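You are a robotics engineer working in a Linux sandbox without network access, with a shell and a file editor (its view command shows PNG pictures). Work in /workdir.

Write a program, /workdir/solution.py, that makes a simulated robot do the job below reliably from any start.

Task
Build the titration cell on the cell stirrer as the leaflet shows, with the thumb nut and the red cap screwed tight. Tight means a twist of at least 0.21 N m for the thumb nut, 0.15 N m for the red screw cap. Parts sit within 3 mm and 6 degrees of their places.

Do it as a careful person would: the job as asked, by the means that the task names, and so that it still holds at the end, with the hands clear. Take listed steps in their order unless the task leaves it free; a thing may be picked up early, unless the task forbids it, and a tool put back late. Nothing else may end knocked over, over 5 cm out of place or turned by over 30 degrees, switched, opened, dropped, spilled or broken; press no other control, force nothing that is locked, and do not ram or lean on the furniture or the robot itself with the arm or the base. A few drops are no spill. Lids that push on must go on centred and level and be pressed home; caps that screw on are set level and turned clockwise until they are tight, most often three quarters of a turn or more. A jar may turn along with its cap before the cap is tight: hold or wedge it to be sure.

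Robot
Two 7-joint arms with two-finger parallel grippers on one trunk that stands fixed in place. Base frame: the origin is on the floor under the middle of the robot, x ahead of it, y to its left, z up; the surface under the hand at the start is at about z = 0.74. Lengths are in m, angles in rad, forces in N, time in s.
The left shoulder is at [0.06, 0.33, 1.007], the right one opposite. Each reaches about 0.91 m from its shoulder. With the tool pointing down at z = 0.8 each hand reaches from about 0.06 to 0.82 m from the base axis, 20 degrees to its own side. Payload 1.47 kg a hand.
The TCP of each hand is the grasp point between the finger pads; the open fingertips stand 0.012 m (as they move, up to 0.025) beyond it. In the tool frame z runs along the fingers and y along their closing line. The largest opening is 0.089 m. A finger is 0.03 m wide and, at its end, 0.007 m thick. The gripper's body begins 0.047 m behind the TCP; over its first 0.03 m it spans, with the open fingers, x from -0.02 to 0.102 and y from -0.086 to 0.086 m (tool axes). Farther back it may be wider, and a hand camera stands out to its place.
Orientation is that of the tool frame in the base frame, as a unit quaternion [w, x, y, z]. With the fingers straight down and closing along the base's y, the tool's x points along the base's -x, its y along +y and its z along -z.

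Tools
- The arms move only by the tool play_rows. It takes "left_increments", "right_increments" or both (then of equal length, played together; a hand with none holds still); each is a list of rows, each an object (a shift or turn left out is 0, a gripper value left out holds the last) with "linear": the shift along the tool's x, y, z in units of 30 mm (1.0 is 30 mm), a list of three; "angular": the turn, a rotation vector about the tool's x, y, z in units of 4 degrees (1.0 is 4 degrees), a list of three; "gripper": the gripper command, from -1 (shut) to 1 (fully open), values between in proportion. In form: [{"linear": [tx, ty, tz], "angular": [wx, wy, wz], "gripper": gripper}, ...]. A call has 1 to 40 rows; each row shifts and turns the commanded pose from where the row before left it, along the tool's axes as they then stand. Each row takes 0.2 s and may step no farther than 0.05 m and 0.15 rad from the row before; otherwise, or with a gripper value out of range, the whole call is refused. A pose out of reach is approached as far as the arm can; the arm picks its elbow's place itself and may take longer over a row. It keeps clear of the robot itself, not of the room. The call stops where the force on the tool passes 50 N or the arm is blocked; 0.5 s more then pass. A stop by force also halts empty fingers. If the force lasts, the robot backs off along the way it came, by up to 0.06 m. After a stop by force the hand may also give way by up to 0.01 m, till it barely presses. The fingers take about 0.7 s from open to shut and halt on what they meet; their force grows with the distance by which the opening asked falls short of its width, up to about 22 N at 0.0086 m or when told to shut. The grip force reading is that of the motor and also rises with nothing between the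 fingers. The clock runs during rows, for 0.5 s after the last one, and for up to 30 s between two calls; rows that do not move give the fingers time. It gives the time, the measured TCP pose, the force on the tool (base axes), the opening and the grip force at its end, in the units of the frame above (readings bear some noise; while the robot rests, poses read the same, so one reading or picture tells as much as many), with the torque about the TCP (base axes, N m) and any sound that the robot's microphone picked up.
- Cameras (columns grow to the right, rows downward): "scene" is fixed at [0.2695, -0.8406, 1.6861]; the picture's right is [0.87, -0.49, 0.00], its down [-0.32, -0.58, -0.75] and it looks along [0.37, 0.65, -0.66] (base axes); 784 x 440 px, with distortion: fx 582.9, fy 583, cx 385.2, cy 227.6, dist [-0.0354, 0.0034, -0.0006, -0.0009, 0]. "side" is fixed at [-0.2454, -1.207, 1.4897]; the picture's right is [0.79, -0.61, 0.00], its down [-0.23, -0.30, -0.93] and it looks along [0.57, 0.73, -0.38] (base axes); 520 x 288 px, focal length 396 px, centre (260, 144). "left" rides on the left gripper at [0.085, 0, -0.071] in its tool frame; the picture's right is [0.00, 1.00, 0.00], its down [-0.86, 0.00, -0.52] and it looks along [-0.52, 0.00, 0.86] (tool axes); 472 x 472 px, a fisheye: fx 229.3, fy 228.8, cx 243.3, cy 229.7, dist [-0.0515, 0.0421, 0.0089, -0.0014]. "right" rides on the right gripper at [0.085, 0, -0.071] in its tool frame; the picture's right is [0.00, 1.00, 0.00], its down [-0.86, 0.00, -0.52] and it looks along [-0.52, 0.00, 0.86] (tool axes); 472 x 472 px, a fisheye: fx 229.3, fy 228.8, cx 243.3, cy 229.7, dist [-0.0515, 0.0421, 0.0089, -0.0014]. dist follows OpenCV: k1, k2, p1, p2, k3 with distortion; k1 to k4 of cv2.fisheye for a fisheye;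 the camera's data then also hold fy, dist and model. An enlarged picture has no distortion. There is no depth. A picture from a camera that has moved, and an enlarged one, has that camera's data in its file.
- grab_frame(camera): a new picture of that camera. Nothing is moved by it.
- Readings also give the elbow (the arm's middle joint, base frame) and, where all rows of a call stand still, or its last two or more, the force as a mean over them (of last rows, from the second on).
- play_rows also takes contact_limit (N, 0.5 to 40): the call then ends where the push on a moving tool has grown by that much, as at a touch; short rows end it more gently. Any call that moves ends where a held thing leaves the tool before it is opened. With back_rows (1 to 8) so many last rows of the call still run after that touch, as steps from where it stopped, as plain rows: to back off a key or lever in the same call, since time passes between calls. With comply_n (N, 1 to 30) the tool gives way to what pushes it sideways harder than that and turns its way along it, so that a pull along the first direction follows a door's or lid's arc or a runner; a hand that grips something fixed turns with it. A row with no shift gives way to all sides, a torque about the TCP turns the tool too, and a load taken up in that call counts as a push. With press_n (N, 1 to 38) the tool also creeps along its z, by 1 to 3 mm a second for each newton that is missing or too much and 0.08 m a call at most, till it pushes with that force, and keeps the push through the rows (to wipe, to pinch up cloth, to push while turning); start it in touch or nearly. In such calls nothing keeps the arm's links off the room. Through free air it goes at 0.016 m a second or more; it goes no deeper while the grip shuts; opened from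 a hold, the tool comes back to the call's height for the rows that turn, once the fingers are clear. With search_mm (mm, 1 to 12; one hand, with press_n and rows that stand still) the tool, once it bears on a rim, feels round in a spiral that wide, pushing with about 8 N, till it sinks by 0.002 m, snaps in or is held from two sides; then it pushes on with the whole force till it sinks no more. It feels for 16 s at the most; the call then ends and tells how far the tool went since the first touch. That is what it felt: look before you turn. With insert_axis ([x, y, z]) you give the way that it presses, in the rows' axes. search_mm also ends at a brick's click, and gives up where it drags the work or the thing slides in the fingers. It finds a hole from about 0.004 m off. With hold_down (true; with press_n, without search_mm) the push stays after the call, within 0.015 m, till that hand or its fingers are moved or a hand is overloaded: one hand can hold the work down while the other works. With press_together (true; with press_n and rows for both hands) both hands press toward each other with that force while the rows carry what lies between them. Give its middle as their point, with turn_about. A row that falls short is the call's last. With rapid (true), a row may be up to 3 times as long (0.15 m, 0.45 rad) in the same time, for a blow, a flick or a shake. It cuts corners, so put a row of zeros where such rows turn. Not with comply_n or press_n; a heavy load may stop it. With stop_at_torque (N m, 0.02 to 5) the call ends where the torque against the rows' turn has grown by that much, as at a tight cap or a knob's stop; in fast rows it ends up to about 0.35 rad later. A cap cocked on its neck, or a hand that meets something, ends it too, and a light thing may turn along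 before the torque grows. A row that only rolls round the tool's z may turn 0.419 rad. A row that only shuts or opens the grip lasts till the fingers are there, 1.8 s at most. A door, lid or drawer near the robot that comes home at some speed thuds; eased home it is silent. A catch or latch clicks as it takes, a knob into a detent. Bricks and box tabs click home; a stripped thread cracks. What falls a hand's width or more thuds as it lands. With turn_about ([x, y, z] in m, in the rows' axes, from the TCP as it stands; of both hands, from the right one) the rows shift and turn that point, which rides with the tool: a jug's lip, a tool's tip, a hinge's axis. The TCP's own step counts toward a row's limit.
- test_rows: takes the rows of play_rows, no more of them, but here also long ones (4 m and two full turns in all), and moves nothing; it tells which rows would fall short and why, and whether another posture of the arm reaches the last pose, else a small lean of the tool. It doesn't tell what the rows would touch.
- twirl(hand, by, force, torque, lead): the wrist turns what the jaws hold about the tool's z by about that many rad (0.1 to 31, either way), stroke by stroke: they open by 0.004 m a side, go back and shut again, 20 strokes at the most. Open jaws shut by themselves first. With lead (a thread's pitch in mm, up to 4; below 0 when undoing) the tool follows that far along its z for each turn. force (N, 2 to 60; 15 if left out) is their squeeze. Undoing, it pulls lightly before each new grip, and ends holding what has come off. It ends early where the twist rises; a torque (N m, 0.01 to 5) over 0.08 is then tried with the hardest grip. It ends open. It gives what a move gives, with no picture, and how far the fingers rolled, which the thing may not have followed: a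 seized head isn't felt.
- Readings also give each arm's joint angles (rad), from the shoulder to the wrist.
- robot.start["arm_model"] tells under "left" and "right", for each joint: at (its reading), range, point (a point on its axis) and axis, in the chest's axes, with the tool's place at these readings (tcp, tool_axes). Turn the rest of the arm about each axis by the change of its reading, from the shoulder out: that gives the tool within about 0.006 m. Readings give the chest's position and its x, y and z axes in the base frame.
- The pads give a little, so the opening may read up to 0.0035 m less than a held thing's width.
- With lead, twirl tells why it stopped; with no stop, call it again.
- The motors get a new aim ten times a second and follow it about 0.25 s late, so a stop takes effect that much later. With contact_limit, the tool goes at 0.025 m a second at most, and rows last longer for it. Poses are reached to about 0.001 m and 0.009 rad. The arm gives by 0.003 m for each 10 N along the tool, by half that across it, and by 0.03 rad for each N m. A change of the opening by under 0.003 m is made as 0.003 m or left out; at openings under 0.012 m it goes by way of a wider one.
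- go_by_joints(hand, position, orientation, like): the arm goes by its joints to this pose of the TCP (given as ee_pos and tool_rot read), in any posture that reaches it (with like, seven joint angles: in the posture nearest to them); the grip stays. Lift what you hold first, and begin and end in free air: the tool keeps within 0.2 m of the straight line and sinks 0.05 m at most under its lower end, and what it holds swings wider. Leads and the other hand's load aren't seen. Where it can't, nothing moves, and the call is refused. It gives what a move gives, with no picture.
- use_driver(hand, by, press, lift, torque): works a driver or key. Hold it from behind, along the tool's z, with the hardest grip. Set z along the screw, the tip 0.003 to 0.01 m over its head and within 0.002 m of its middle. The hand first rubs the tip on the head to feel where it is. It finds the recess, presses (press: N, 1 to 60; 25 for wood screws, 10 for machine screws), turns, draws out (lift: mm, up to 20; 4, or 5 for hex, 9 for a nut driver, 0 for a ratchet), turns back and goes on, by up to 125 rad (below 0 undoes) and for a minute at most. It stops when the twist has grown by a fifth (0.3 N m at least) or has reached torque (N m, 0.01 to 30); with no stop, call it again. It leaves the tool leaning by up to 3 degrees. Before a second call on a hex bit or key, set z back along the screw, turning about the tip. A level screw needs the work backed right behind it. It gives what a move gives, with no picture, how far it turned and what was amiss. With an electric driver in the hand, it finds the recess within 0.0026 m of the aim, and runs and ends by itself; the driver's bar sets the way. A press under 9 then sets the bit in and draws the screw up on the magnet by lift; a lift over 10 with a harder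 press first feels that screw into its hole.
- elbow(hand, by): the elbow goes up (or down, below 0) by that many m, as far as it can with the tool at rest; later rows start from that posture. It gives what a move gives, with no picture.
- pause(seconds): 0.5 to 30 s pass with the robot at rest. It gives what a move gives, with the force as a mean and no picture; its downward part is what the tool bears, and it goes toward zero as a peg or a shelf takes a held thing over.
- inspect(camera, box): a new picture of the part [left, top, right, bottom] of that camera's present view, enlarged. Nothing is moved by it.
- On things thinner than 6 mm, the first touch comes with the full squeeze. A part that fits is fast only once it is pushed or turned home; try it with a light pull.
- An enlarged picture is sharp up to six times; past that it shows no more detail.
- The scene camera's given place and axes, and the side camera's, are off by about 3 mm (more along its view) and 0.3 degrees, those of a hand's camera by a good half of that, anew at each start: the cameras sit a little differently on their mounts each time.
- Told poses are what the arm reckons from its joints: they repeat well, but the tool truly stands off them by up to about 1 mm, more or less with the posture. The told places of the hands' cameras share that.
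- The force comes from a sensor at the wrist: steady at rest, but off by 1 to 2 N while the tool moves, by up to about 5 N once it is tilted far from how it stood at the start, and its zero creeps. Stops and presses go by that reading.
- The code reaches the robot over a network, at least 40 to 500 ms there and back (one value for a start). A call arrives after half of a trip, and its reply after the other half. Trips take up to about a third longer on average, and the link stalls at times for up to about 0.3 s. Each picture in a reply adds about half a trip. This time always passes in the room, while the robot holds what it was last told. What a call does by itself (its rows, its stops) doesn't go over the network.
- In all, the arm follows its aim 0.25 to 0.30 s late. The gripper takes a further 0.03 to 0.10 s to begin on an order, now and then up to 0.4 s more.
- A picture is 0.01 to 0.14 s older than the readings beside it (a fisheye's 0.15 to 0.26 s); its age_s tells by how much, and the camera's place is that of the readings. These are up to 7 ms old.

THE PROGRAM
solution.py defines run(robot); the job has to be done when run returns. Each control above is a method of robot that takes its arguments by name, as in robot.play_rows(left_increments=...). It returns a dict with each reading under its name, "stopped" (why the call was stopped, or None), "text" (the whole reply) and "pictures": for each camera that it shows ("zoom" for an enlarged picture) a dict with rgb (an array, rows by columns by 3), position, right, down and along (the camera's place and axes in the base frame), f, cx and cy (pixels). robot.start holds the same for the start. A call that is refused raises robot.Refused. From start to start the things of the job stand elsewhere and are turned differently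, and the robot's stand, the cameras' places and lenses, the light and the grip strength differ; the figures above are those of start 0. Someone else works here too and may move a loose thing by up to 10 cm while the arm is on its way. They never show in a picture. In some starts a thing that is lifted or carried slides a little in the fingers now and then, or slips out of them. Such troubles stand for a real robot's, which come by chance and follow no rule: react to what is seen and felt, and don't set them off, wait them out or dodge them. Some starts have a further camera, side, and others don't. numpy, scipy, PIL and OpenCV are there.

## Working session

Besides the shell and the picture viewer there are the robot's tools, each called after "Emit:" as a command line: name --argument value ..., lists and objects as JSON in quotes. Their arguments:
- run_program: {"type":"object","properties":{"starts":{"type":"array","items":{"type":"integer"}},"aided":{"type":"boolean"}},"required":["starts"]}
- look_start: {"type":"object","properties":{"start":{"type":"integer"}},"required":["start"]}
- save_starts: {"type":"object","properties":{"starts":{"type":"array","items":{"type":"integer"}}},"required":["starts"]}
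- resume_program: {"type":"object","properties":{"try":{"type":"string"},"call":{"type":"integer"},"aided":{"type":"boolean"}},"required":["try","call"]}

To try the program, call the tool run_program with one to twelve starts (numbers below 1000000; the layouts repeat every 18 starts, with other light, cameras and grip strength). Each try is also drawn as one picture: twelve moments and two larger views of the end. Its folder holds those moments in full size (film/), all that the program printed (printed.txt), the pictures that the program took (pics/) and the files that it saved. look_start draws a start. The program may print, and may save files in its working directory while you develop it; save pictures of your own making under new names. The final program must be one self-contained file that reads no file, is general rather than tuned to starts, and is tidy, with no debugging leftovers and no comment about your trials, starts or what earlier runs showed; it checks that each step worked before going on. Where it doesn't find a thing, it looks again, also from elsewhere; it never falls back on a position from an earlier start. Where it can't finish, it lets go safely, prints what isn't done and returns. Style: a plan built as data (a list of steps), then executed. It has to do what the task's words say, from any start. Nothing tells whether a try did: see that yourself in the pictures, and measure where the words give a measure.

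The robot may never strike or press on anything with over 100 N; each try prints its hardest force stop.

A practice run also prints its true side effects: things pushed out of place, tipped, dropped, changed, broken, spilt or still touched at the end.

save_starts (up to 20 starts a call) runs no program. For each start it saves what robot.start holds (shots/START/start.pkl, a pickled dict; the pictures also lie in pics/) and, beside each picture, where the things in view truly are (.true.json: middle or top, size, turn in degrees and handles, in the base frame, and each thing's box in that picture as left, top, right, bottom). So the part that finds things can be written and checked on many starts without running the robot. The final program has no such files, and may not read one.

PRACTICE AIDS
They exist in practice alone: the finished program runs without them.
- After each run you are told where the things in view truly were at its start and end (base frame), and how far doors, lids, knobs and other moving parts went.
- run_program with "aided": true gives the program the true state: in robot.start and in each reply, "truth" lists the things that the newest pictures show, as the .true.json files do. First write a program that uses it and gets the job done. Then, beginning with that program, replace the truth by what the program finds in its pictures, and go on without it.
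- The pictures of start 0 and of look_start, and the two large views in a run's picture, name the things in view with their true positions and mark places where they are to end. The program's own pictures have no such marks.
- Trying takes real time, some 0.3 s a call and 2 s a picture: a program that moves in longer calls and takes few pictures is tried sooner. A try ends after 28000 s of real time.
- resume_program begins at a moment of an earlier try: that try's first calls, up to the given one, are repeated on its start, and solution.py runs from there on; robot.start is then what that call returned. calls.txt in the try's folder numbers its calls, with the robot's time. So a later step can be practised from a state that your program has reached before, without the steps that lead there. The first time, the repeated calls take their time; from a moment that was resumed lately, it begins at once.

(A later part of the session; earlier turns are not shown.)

```bash
cd /workdir && cp -r src src_bak_0610 && ./mk.sh final && cat st1.py st2.py st3.py && cat x11.py x13.py x14.py && cat harness.py && cat rv.py ed.py
```

```text
1538 prog.py
from rv import *
def cases():
    out=[]
    for s in (0,2,4,5,7,11,13,16):
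        M=[m for m in pics(f'051_start{s}') if 't' in m]
        for n in ['septum','right sleeve','wide sleeve','thumb nut','red cap']:
            ms=[m for m in M if m['step']=='zoom '+n]
            if ms and ms[0]['t']['centre'][2]<0.76: out.append((s,n,ms[0]['t'],ms))
    return out
if __name__=='__main__':
    rows=[]
    for s,n,t,ms in cases():
        if (s,n) in [(0,'septum'),(4,'septum'),(11,'septum'),(5,'right sleeve'),(4,'right sleeve'),(11,'right sleeve'),(5,'thumb nut'),(11,'thumb nut'),(13,'thumb nut')]:
            ims=[]
            for m in ms[:6]:
                v=view(m); u=carry(v.lens,np.array([t['centre']]))[0]; u=(u[:2]/u[2]).astype(int).clip(70,400)
                ims.append(cv2.resize(bright(v.rgb[u[1]-70:u[1]+70,u[0]-70:u[0]+70]),(130,130)))
            ims[0]=lab(ims[0].copy(),t['tilt']); rows+=ims+[np.zeros_like(ims[0])]*(6-len(ims))
    grid(rows,6)
from st1 import *
P=dict(k=6,tw=2.0,tau=0.35,prior=0.4)
class Contours:
    shade='colour'
    def __init__(s,solids,frame):
        s.solids,s.frame=solids,frame; pts=[];tan=[]
        for so in solids:
            rim,normal=so.outline(int(2*so.radius)+4)
            for z in (so.bottom,so.top):
                pts.append(np.c_[rim,np.full(len(rim),z*MM)]); tan.append(np.cross(np.c_[normal,np.zeros(len(rim))],UP))
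            if not so.hole:
                zs=np.arange(so.bottom+1.5,so.top,3)
                for y in (-so.radius,so.radius): pts.append(MM*np.c_[0*zs,0*zs+y,zs]); tan.append(np.tile(UP,(len(zs),1)))
        s.points,s.tangents=np.concatenate(pts).astype(np.float32),np.concatenate(tan).astype(np.float32)
    def probes(s,eyes,scale):
        eyes=carry(inverse(s.frame),eyes); turns=spin(np.arctan2(eyes[:,1],eyes[:,0]))
        sight=np.c_[norm(eyes[:,:2],axis=1),0*eyes[:,0],eyes[:,2]].astype(np.float32)[:,None]-s.points
        sight/=norm(sight,axis=2,keepdims=True)
        x,y,z=np.moveaxis(s.points[:,None]/MM+sight[:,:,None]*np.array([1.5,4,8,14],np.float32)[:,None],3,0); r=np.hypot(x,y)
        hidden=np.any([(r<so.radius-0.3)&(z>so.bottom+0.3)&(z<so.top-0.3) for so in s.solids if not so.hole],(0,3))
        n=np.cross(s.tangents,sight); n/=norm(n,axis=2,keepdims=True)+1e-6
        return [carry(s.frame@turns,s.points+st*n) for st in (-scale,scale)],~hidden
def like(views,c,poses,scale,raw=False):
    total,seen=np.zeros(len(poses)),np.zeros(len(poses))
    for v in views:
        px=carry(v.lens,poses[:,:3,3]); blur=max(0.5,round(0.8*scale*v.focal/np.median(px[:,2]))/2)
        if ('c',blur) not in v.shades: v.shades['c',blur]=cv2.GaussianBlur(np.dstack([v.light,P['tw']*v.tint.real,P['tw']*v.tint.imag]).astype(np.float32),(0,0),blur)
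        eye=np.einsum("nji,nj->ni",poses[:,:3,:3],v.eye-poses[:,:3,3]); pr,vis=c.probes(eye,scale)
        (a,sa),(b,sb)=(v.sample(v.shades['c',blur],poses,p) for p in pr); w=sa*sb*vis
        total+=((np.tanh(P['k']*norm(a-b,axis=2))-P['tau'])*w).sum(1); seen+=w.sum(1)
    return (total,seen) if raw else total/(seen+P['prior']*len(c.points))
def frame_of(kind,tilt):
    f=pose_of(rotvec=(0,np.radians(tilt),0))@lift(-(kind.grip.floor+kind.grip.top)/2*MM)
    return lift(-carry(f,kind.points)[:,2].min())@f
def climb(views,c,pose,ways,scales):
    steps=np.array(list(itertools.product((0,-1,1),repeat=len(ways))))@ways
    for sc in scales:
        for stride in (sc/2,sc/5):
            for _ in range(6):
                ps=nudged(pose,steps*stride); s=like(views,c,ps,sc); pose=ps[s.argmax()]
                if s.argmax()==0: break
    return pose,s.max()
def fit(views,kind,solids,tilt,at):
    c=Contours(solids,frame_of(kind,tilt)); rnd=tilt%180==0
    yaws=np.zeros(1) if rnd else np.arange(0,6.28,0.35)
    ps=(pose_of(np.c_[lattice(at-0.006,at+0.006,0.00301),np.full(25,TABLE)])[:,None]@spin(yaws)).reshape(-1,4,4)
    s=like(views,c,ps,2.5*MM); ways=np.eye(6)[:2] if rnd else np.eye(6)[[0,1,5]]/[[1],[1],[0.012]]
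    out=[]
    for _ in range(1 if rnd else 3):
        p=ps[s.argmax()]; s[ps[:,:3,0]@p[:3,0]>0.7]=-9; out.append(climb(views,c,p,ways,P.get('scales',(1.8*MM,1.0*MM))))
    p,sc=max(out,key=lambda o:o[1]); return p,sc,c
FALLS={'septum':(0,58,90,180),'right sleeve':(0,74,90,180),'wide sleeve':(0,78,90,180),'thumb nut':(0,90,180),'red cap':(0,90,180)}
SOL={n:KINDS[n].solids for n in FALLS}
if __name__=='__main__':
  C=cases()
  for s,n,t,ms in C:
    if n in('wide sleeve','red cap') and s>4: continue
    V=[view(m) for m in ms]; t0=time.time(); r={}
    for tilt in FALLS[n]:
        p,sc,c=fit(V,KINDS[n],SOL[n],tilt,np.array(t['centre'][:2])); tot,seen=like(V,c,p[None],1*MM,True); r[tilt]=(sc,tot[0])
    best=max(r,key=lambda k:r[k][0]); b2=max(r,key=lambda k:r[k][1])
    print(s,n[:7],t['tilt'],len(V),'OK ' if best==t['tilt'] else 'BAD','OK ' if b2==t['tilt'] else 'BAD',' '.join(f"{k}:{a:.2f}/{b:.0f}" for k,(a,b) in r.items()),f"{time.time()-t0:.0f}s",flush=True)
from st2 import *
H={'thumb nut':(Solid(4.3,0,15.5,hole=True),),'red cap':(Solid(5,19,22,hole=True),Solid(10.5,0.5,19,hole=True)),'right sleeve':(Solid(5.2,0,21,hole=True),),'wide sleeve':(Solid(9.2,0,21,hole=True),),'septum':()}
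C=[(s,n,t,[view(m) for m in ms]) for s,n,t,ms in cases() if not(n in('wide sleeve','red cap') and s>4)]
def run(holes):
    M={};T=[]
    for s,n,t,V in C:
        for v in V: v.shades={}
        r={tilt:fit(V,KINDS[n],SOL[n]+(H[n] if holes else ()),tilt,np.array(t['centre'][:2]))[1] for tilt in FALLS[n]}
        T.append(r[t['tilt']]); m=r.pop(t['tilt'])-max(r.values()); M.setdefault(n[:3],[]).append(m)
    return f"true {min(T):.2f}..{max(T):.2f} "+' '.join(f"{k} {min(v):.2f}/{np.mean(v):.2f}" for k,v in M.items())
base=dict(P)
for ch in eval(sys.argv[1]):
    P.clear(); P.update(base); P.update(ch); print(ch,run(ch.get('holes',1)),flush=True)

def _exp(robot):
    job=Job(robot); room=job.room; rng=np.random.default_rng(int(robot.start['right_ee_pos'][0]*1e5))
    for st in PLAN[:3]: attempt(job,st)
    for name in ['gas tube','generator','black electrode','thumb nut','left sleeve']:
      try:
        _S['step']='drop '+name; _log('== drop',name,_S['n'])
        arm=job.take(name,(None,lift(0.1)@job.where[name]),0.0)
        S=lattice((0.42,-0.2),(0.66,0.25),0.02)
        d=np.min([norm(S-p[:2,3],axis=1)-KINDS[n].extent for n,p in job.where.items() if n!='leaflet'],0)
        spot=S[np.argmax(d.clip(max=0.07)+rng.random(len(S))*0.01-0.05*norm(S-arm.pose[:2,3],axis=1))]
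        h=rng.uniform(0.10,0.16); heading=np.arctan2(*(spot-arm.kinematics.points[0,:2])[::-1])
        tool=attitude(heading,np.arcsin(arm.aim[2,0])); foot=(tool@arm.load.in_hand)[:3,3]
        v=spin(rng.uniform(0,6.3))[:3,0]*rng.uniform(0.015,0.028)
        job.go(arm,pose_of(np.r_[spot,TABLE+h]-foot-2.5*v)@tool)
        load,arm.load=arm.load,None
        row={'linear':(v@arm.aim[:3,:3]/0.03).tolist()}
        arm.play([row,dict(row,gripper=0.2),row,row]); arm.aim=arm.pose; arm.open_to(0.0); arm.load=load
        for k in range(3):
            try:
                job.recover()
                if name in job.lost: job.retrieve(name)
                break
            except Trouble as e: _log('!! TROUBLE',e)
        job.recover(); job.make_way_for(arm)
        if name in job.where: job.overlook(arm,job.where[name][:2,3]); _log('> END',name,room.on.get(name),_vs(name,job.where[name]))
        else: _log('> END',name,'lost')
      except Trouble as e: _log('> skip',name,e); job.recover()
    for arm in job.arms: job.park(arm)
_run=_exp

def _exp(robot):
    job=Job(robot); room=job.room; rng=np.random.default_rng(int(robot.start['right_ee_pos'][0]*1e5))
    for st in PLAN[:3]: attempt(job,st)
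    names=['septum','right sleeve','wide sleeve','thumb nut','red cap']; spots={}
    for name in names:
      try:
        _S['step']='drop '+name; _log('== drop',name,_S['n'])
        arm=job.take(name,(None,lift(0.1)@job.where[name]),0.0)
        S=lattice((0.40,-0.2),(0.66,0.25),0.02)
        d=np.min([norm(S-p[:2,3],axis=1)-KINDS[n].extent for n,p in job.where.items() if n!='leaflet']+[norm(S-p,axis=1)-0.02 for p in spots.values()],0)
        spot=S[np.argmax(d.clip(max=0.07)+rng.random(len(S))*0.01-0.05*norm(S-arm.pose[:2,3],axis=1))]; spots[name]=spot
        h=rng.uniform(0.10,0.2); heading=np.arctan2(*(spot-arm.kinematics.points[0,:2])[::-1])
        tool=attitude(heading,np.arcsin(arm.aim[2,0])); foot=(tool@arm.load.in_hand)[:3,3]
        v=spin(rng.uniform(0,6.3))[:3,0]*rng.uniform(0.005,0.025)
        job.go(arm,pose_of(np.r_[spot,TABLE+h]-foot-2.5*v)@tool)
        arm.load=None
        row={'linear':(v@arm.aim[:3,:3]/0.03).tolist()}
        arm.play([row,dict(row,gripper=0.2),row,row]); arm.aim=arm.pose; job.park(arm)
      except Trouble as e: _log('> skip',name,e); job.recover()
    job.survey((0,0)); T={}
    for m in _PICS[-6:]:
        for t in m['truth']:
            for n in names:
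                if t['name']==TN[n] and (n!='right sleeve' or norm(np.array(t['centre'][:2])-job.where['left sleeve'][:2,3])>0.005): T[n]=t
    for n,t in T.items(): _log('> LANDED',n,t)
    for arm in job.arms:
        for spot in SURVEY_SPOTS[arm.side]:
            job.overlook(arm,spot)
            for n,t in T.items():
                _S['step']='zoom '+n
                if norm(np.array(t['centre'][:2])-spot)<0.36: arm.look(np.array([t['centre']]),0.02); _PICS[-1]['t']=t
        job.park(arm)
_run=_exp

_pl=Room.plan_layover; _done=set()
def _forced(ro,name,seat,depth):
    if (name,_S['step']) in _done or name in('glass','left sleeve','red cap'): return _pl(ro,name,seat,depth)
    _done.add((name,_S['step'])); source=ro.resting_pose(name); t=_tm.process_time()
    cost=lambda *e:min(c for c,*_ in ro.transfers(name,*e))
    R=[r for r in ro.rests(name,BETWEEN_THE_ARMS) if stands(r)==KINDS[name].steady]
    r=cheapest([(cost(source,r,0.0)+cost(r,seat,depth),r) for r in R],'no layover')[0]
    _log(f"> LAYOVER {name} {_r(r[:3,3]*1e3,0)} {_r(r[:3,2],2)} cost {_S['cost']:.1f} cpu {_tm.process_time()-t:.0f}"); return r
Room.plan_layover=_forced


# ======== development harness (not part of the final program)
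import pickle as _pk, time as _tm, traceback as _tb, sys as _sys
TN={'stirrer':'cell stirrer','rack':'electrode holder','leaflet':'cell leaflet','glass':'glass cell body','disc':'stirring disc','lid':'cell lid','thumb nut':'thumb nut','red cap':'red screw cap','generator':'generator electrode','septum':'rubber septum','wide sleeve':'wide joint sleeve','left sleeve':'narrow joint sleeve','right sleeve':'narrow joint sleeve','black electrode':'black indicator electrode','gas tube':'gas inlet tube','drying tube':'orange drying tube'}
_LOG=open('log.txt','w'); _PICS=[]; _S={'job':None,'n':0,'truth':None}
def _log(*a): print(*a,file=_LOG,flush=True)
def _r(x,n=1): return np.round(np.asarray(x,float),n).tolist()
def _tpose(t,name):
    p=pose_of([t['centre'][0],t['centre'][1],t['foot_top_z'][0]])@spin(np.radians(t['yaw']))
    return p@pose_of((0,-0.018,0)) if name in('lid','stirrer') else p
def _vs(name,pose,truth=None):
    if name.startswith('toppled') and pose is not None: return 'cen '+_cen(name[8:],pose@pose_of(*KINDS[name].upright))
    ts=[t for t in (truth or _S['truth'] or []) if t['name']==TN[name]]
    if not ts or pose is None: return ''
    t=min(ts,key=lambda t:norm(_tpose(t,name)[:3,3]-pose[:3,3])); q=_tpose(t,name)
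    return f"err {_r((pose-q)[:3,3]*1e3)} tilt {t['tilt']}"+('' if KINDS[name].round else f" yaw {np.degrees(rotvec_of(inverse(q)@pose)[2]):.1f}")
class _Spy:
    def __init__(s,r): s.r=r; s.start=r.start; s.Refused=r.Refused
    def __getattr__(s,k):
        def f(**a):
            _S['n']+=1
            try: r=getattr(s.r,k)(**a)
            except s.Refused as e: _log('  REFUSED',k,e); raise
            h=a.get('hand') or a.get('camera') or ('left' if 'left_increments' in a else 'right' if 'right_increments' in a else _S.get('h','left')); _S['h']=h
            if k=='grab_frame': _S['truth']=r.get('truth'); _PICS.append(dict(n=_S['n'],why=[],truth=r.get('truth'),load=None))
            elif k=='inspect':
                _S['truth']=r.get('truth'); j=_S['job']; arm=[x for x in j.arms if x.side==h][0]
                arm.readings.update(r); p=r['pictures']['zoom' if k=='inspect' else h]
                _PICS.append(dict({x:v for x,v in p.items() if x!='rgb'},png=cv2.imencode('.png',p['rgb'])[1] if 0 else None,n=_S['n'],side=h,tool=arm.pose,width=float(arm.read('width')),truth=r.get('truth'),where=dict(j.where),load=arm.load and arm.load.name,in_hand=arm.load and arm.load.in_hand,on=dict(j.room.on),mount=arm.mount,white=arm.white,why=[f.name for f in _tb.extract_stack()[-7:-1]],step=_S.get('step')))
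            else:
                rows=a.get(h+'_increments') or []
                o={x[:5]:v for x,v in a.items() if x in('contact_limit','press_n','stop_at_torque','force','torque','by','search_mm')}
                if rows and 'gripper' in rows[0]: o['grip']=round((rows[0]['gripper']+1)*44.5,1)
                extra=' | '.join(l for l in r['text'].split('\n') if l and not l.startswith(('left_','right_','chest','time_s','left joints','right joints','stops so','stopped')))
                _log(f"  {_S['n']} t{r['time_s']:.0f} {h[0]} {k[:4]}{len(rows) or ''} {o or ''} p{_r(np.array(r[h+'_ee_pos'])*1e3)} d{_r((np.array(r[h+'_ee_pos'])-[x for x in _S['job'].arms if x.side==h][0].aim[:3,3])*1e3) if k!='go_by_joints' else ''} F{_r(r[h+'_wrist_force'])} T{_r(r[h+'_wrist_torque'],2)} w{r[h+'_width']*1e3:.1f}/{r[h+'_finger_force']:.0f} j3 {r[h+'_joint angles'][2]:.2f}",('STOP '+r['stopped'][:110]) if r['stopped'] else '',extra[:200])
            return r
        return f
def _wrap(cls,name,after):
    f=getattr(cls,name)
    def g(*a,**k):
        t=_tm.process_time()
        try: r=f(*a,**k)
        except Trouble as e: _log('!',name,'Trouble:',e); raise
        after(r,_tm.process_time()-t,*a); return r
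    setattr(cls,name,g)
def _desc(g): return f"lean {np.degrees(np.arctan2(g[2,0],-g[2,2])):.0f} head {np.degrees(np.arctan2(g[1,0],g[0,0])):.0f} p{_r(g[:3,3]*1e3)}"
_refine=refine
def refine(*a,**k):
    r=_refine(*a,**k); _S['fit']=r; return r
_likeness=likeness
def likeness(*a,**k):
    r=_likeness(*a,**k); _S['like']=r[0]; return r
_cheapest=cheapest
def cheapest(options,c):
    options=list(options); _S['cost']=min([o[0] for o in options],default=np.inf); return _cheapest(options,c)
_wrap(Job,'measure',lambda r,t,j,arm,name,*a:_log(f"> {_S['n']} measure {name} score {_S['fit'][1]:.2f}/{_S['like']:.2f} moved {_r((_S['fit'][0]-j.where[name])[:2,3]*1e3)} head {np.degrees(np.arctan2(arm.pose[1,0],arm.pose[0,0])):.0f}",_vs(name,_S['fit'][0]),'| hold '+_vs(arm.load.name,arm.pose@arm.load.in_hand) if arm.load else ''))
_wrap(Room,'plan_calibration',lambda r,t,ro,arm:_log(f"> calibration {r[0]} {len(r[1])} cost {_S['cost']:.1f} cpu {t:.1f}"))
_wrap(Calibrate,'__call__',lambda r,t,s,j:_log(f"> camera {s.side}",*[(_r((a.mount-MOUNT)[:3,3]*1e3),_r(np.degrees(rotvec_of(a.mount@inverse(MOUNT))),2)) for a in j.arms if a.side==s.side]))
def _cen(name,pose):
    "error of the box centre against the truth, and tilt"
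    ts=[t for t in (_S['truth'] or []) if t['name']==TN[name]]
    c=carry(pose,np.array([[0,0.018*(name=='lid'),KINDS[name].height/2]]))[0]
    s=f"tilt {np.degrees(np.arccos(min(1,pose[2,2]))):.0f}"
    if not ts: return s
    t=min(ts,key=lambda t:norm(t['centre']-c))
    return f"{_r((c-t['centre'])*1e3)} {s}/{t['tilt']}"+('' if KINDS[name].round else f" yaw {(np.degrees(np.arctan2(pose[1,0],pose[0,0]))-t['yaw']+180)%360-180:.1f}")
def _ch(f):
    def g(j,arm):
        old=arm.load.in_hand; f(j,arm); n=arm.load.name
        _log(f"> {_S['n']} hold {n} was {_cen(n,arm.pose@old)} fit {_S['fit'][1]:.2f} {_cen(n,_S['fit'][0])} head {np.degrees(np.arctan2(arm.pose[1,0],arm.pose[0,0])):.0f} w {arm.read('width')*1e3:.1f}")
    return g
Job.check_hold=_ch(Job.check_hold)
_wrap(Arm,'sink_to',lambda r,t,*a:_S.__setitem__('short',r-0.008))
_wrap(Job,'lower',lambda r,t,j,arm,*a:_log(f"> {_S['n']} lower short {_S['short']*1e3:.1f}",r))
_wrap(Job,'search_again',lambda r,t,j,v,name,*a:_log(f"> {_S['n']} search {name} {r[1]:.2f} moved {_r((r[0]-j.where[name])[:2,3]*1e3,0)} cpu {t:.1f}",_vs(name,r[0])))
_wrap(Job,'recover',lambda r,t,j:_log(f"> {_S['n']} RECOVERED"))
_wrap(Job,'look_into',lambda r,t,j,arm,n:_log(f"> {_S['n']} offset {r} {_r((j.where[n]-j.where['glass'])[:2,3]*1e3)} fit {_S['fit'][1]:.2f}",_vs(n,j.where[n])))
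_wrap(Job,'retrieve',lambda r,t,j,n:_log(f"> {_S['n']} RETRIEVED {n} cpu {t:.1f}"))
_wrap(Job,'trace',lambda r,t,j,arm:_log(f"> {_S['n']} TRACED lost {[n for n in (*LOOSE,*RACKED) if not j.room.stance(n)]}"))
_wrap(Room,'plan_layover',lambda r,t,ro,name,*a:(r is not None or t>10) and _log(f"> LAYOVER {name} {r is not None and (_r(r[:3,3]*1e3,0),_r(r[:3,2],2))} cost {_S['cost']:.1f} cpu {t:.1f}"))
_sf=search_fallen
def search_fallen(v,name,floor,area):
    r=_sf(v,name,floor,area)
    if floor==TABLE: _log(f"> {_S['n']} FALLEN {r[0]:.2f} {r[1]} {_r(r[2][:3,3]*1e3)}")
    return r
TN.update({'toppled '+k:v for k,v in list(TN.items())})
_wrap(Arm,'twist',lambda r,t,*a:_log(f"  twist {r:.3f}"))
_wrap(Room,'plan_transfer',lambda r,t,ro,name,*a:_log(f"> plan {name} {r[0].side} cost {_S['cost']:.1f} {_desc(r[1])} cpu {t:.1f}"))
_wrap(Room,'plan_seating',lambda r,t,ro,arm,seat,*a:_log(f"> seating {_desc(seat@inverse(r))} cost {_S['cost']:.1f}"))
_wrap(Room,'plan_strokes',lambda r,t,ro,name,*a:_log(f"> strokes {name} {r[0].side} cost {_S['cost']:.1f} {_desc(r[1])} stroke {r[2]:.2f} cpu {t:.1f}"))
_wrap(Room,'route',lambda r,t,*a:t>1.5 and _log(f"> route {len(r)} cpu {t:.1f}"))
_wrap(Job,'seek',lambda r,t,j,arm,name,*a:_log(f"> SEEK {name} {_r(j.where[name][:3,3]*1e3)}",_vs(name,j.where[name])))
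for _c in (Survey,Calibrate,Fit,Drop,Centre,Screw):
    def _mk(f):
        def g(s,*a,**k):
            _S['step']=str(s); _log('==',s,'call',_S['n'])
            try: return f(s,*a,**k)
            except Trouble as e: _log('!! TROUBLE',_S['n'],e); print('T',_S['n'],str(e)[:60]); raise
        return g
    _c.__call__=_mk(_c.__call__)
_rec=Job.recover
def _recover(j):
    for arm in j.arms:
        if arm.load and not arm.holds:
            arm.robot.grab_frame(camera='scene'); _log('!! LOST',arm.load.name,_r(arm.pose[:3,3]*1e3),[t for t in _S['truth'] or [] if t['name']==TN[arm.load.name]])
    _rec(j)
Job.recover=_recover
_init=Job.__init__
def _i(s,r): _init(s,r); _S['job']=s
Job.__init__=_i
_run=run
def run(robot):
    try: _run(_Spy(robot))
    except Exception as e: _log(_tb.format_exc()); print('EXC',_S.get('step'),repr(e)[:150])
    finally: _pk.dump(_PICS,open('meta.pkl','wb'))
"helpers to replay the pictures of a run"
import sys,time,pickle,glob,json,os
os.environ['OMP_NUM_THREADS']='1'
exec(open('prog.py').read())
from ortho import hcat,vcat,sv
TN={'stirrer':'cell stirrer','rack':'electrode holder','leaflet':'cell leaflet','glass':'glass cell body','disc':'stirring disc','lid':'cell lid','thumb nut':'thumb nut','red cap':'red screw cap','generator':'generator electrode','septum':'rubber septum','wide sleeve':'wide joint sleeve','left sleeve':'narrow joint sleeve','right sleeve':'narrow joint sleeve','black electrode':'black indicator electrode','gas tube':'gas inlet tube','drying tube':'orange drying tube'}
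def pics(run):
    M=pickle.load(open(f'runs/{run}/meta.pkl','rb')); F=[f for f in sorted(glob.glob(f'runs/{run}/pics/*.png'),key=lambda f:int(os.path.basename(f).split('_')[0])) if '/000_' not in f]
    assert len(M)==len(F),(len(M),len(F))
    for m,f in zip(M,F): m['file']=f; m['run']=run
    return M
def rgb(m): return np.ascontiguousarray(cv2.imread(m['file'])[...,::-1])
def view(m,cam=None,screened=True,load=True):
    T=m['tool']; sc=[carry(T,lattice(b.min(0)-MM,b.max(0)+MM)) for b in [*finger_boxes(m['width']),PALM]] if screened else []
    if screened and load and m['load']: sc+=[carry(T@m['in_hand'],so.hull()) for so in KINDS[m['load']].body]
    v=View(dict(m,rgb=rgb(m)),T@m.get('mount',MOUNT),sc,m['white']); v.rgb=rgb(m); return v
def tpose(m,name,near=None):
    ts=[t for t in m['truth'] or [] if t['name']==TN[name]]
    out=[]
    for t in ts:
        p=pose_of([t['centre'][0],t['centre'][1],t['foot_top_z'][0]])@spin(np.radians(t['yaw'])); out.append(p@pose_of((0,-0.018,0)) if name in('lid','stirrer') else p)
    if near is not None: out.sort(key=lambda p:norm(p[:3,3]-near[:3,3]))
    return out[0] if out else None
def draw(im,v,edges,pose,col=(255,0,255),n=64):
    for so in edges:
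        for z in {so.top,so.bottom}:
            P=np.c_[so.outline(n)[0],np.full(n,z*MM)]; u=carry(v.lens,carry(pose,P)); u=u[u[:,2]>0]; u=u[:,:2]/u[:,2:]
            for a in u:
                if abs(a).max()<2000: cv2.circle(im,tuple(a.round().astype(int)),1,col,-1)
    return im
def bright(im,g=0.7): return (255*(im/255.)**g).astype(np.uint8)
def grid(ims,c,size=None):
    if size: ims=[cv2.resize(i,(size,size),interpolation=cv2.INTER_AREA) for i in ims]
    sv(vcat([hcat(ims[i:i+c]) for i in range(0,len(ims),c)]))
def lab(im,t): cv2.putText(im,str(t),(4,20),0,0.7,(255,255,0),2); return im
def fullview(m,name):
    ro=Room([]); ro.where.update(m['where']); T=m['tool']
    sc=[carry(T,lattice(b.min(0)-MM,b.max(0)+MM)) for b in [*finger_boxes(m['width']),PALM]]
    if m['load']: sc+=[carry(T@m['in_hand'],so.hull()) for so in KINDS[m['load']].body]
    v=View(dict(m,rgb=rgb(m)),T@m['mount'],sc+ro.screens(name),m['white']); v.rgb=rgb(m); return v
def masked(v): return (bright(v.rgb)*(0.45+0.55*v.open[...,None])).astype(np.uint8)
def sub(f,*pairs):
    s=open(f).read()
    for a,b in pairs:
        assert s.count(a)==1,(f,a,s.count(a))
        s=s.replace(a,b)
    open(f,'w').write(s)
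def cut(f,a,b,new=''):
    s=open(f).read(); i=s.index(a); j=s.index(b,i) if b else len(s); open(f,'w').write(s[:i]+new+s[j:])
```

```bash
cd /workdir; ls runs | tail -30
```

```text
045_start100
045_start101
045_start102
045_start103
045_start104
045_start105
045_start106
045_start107
045_start108
045_start109
045_start110
045_start111
046_start100
046_start103
046_start105
047_start103
049_start103
050_start103
051_start0
051_start11
051_start13
051_start16
051_start2
051_start4
051_start5
051_start7
052_start1
052_start10
052_start15
052_start4
```

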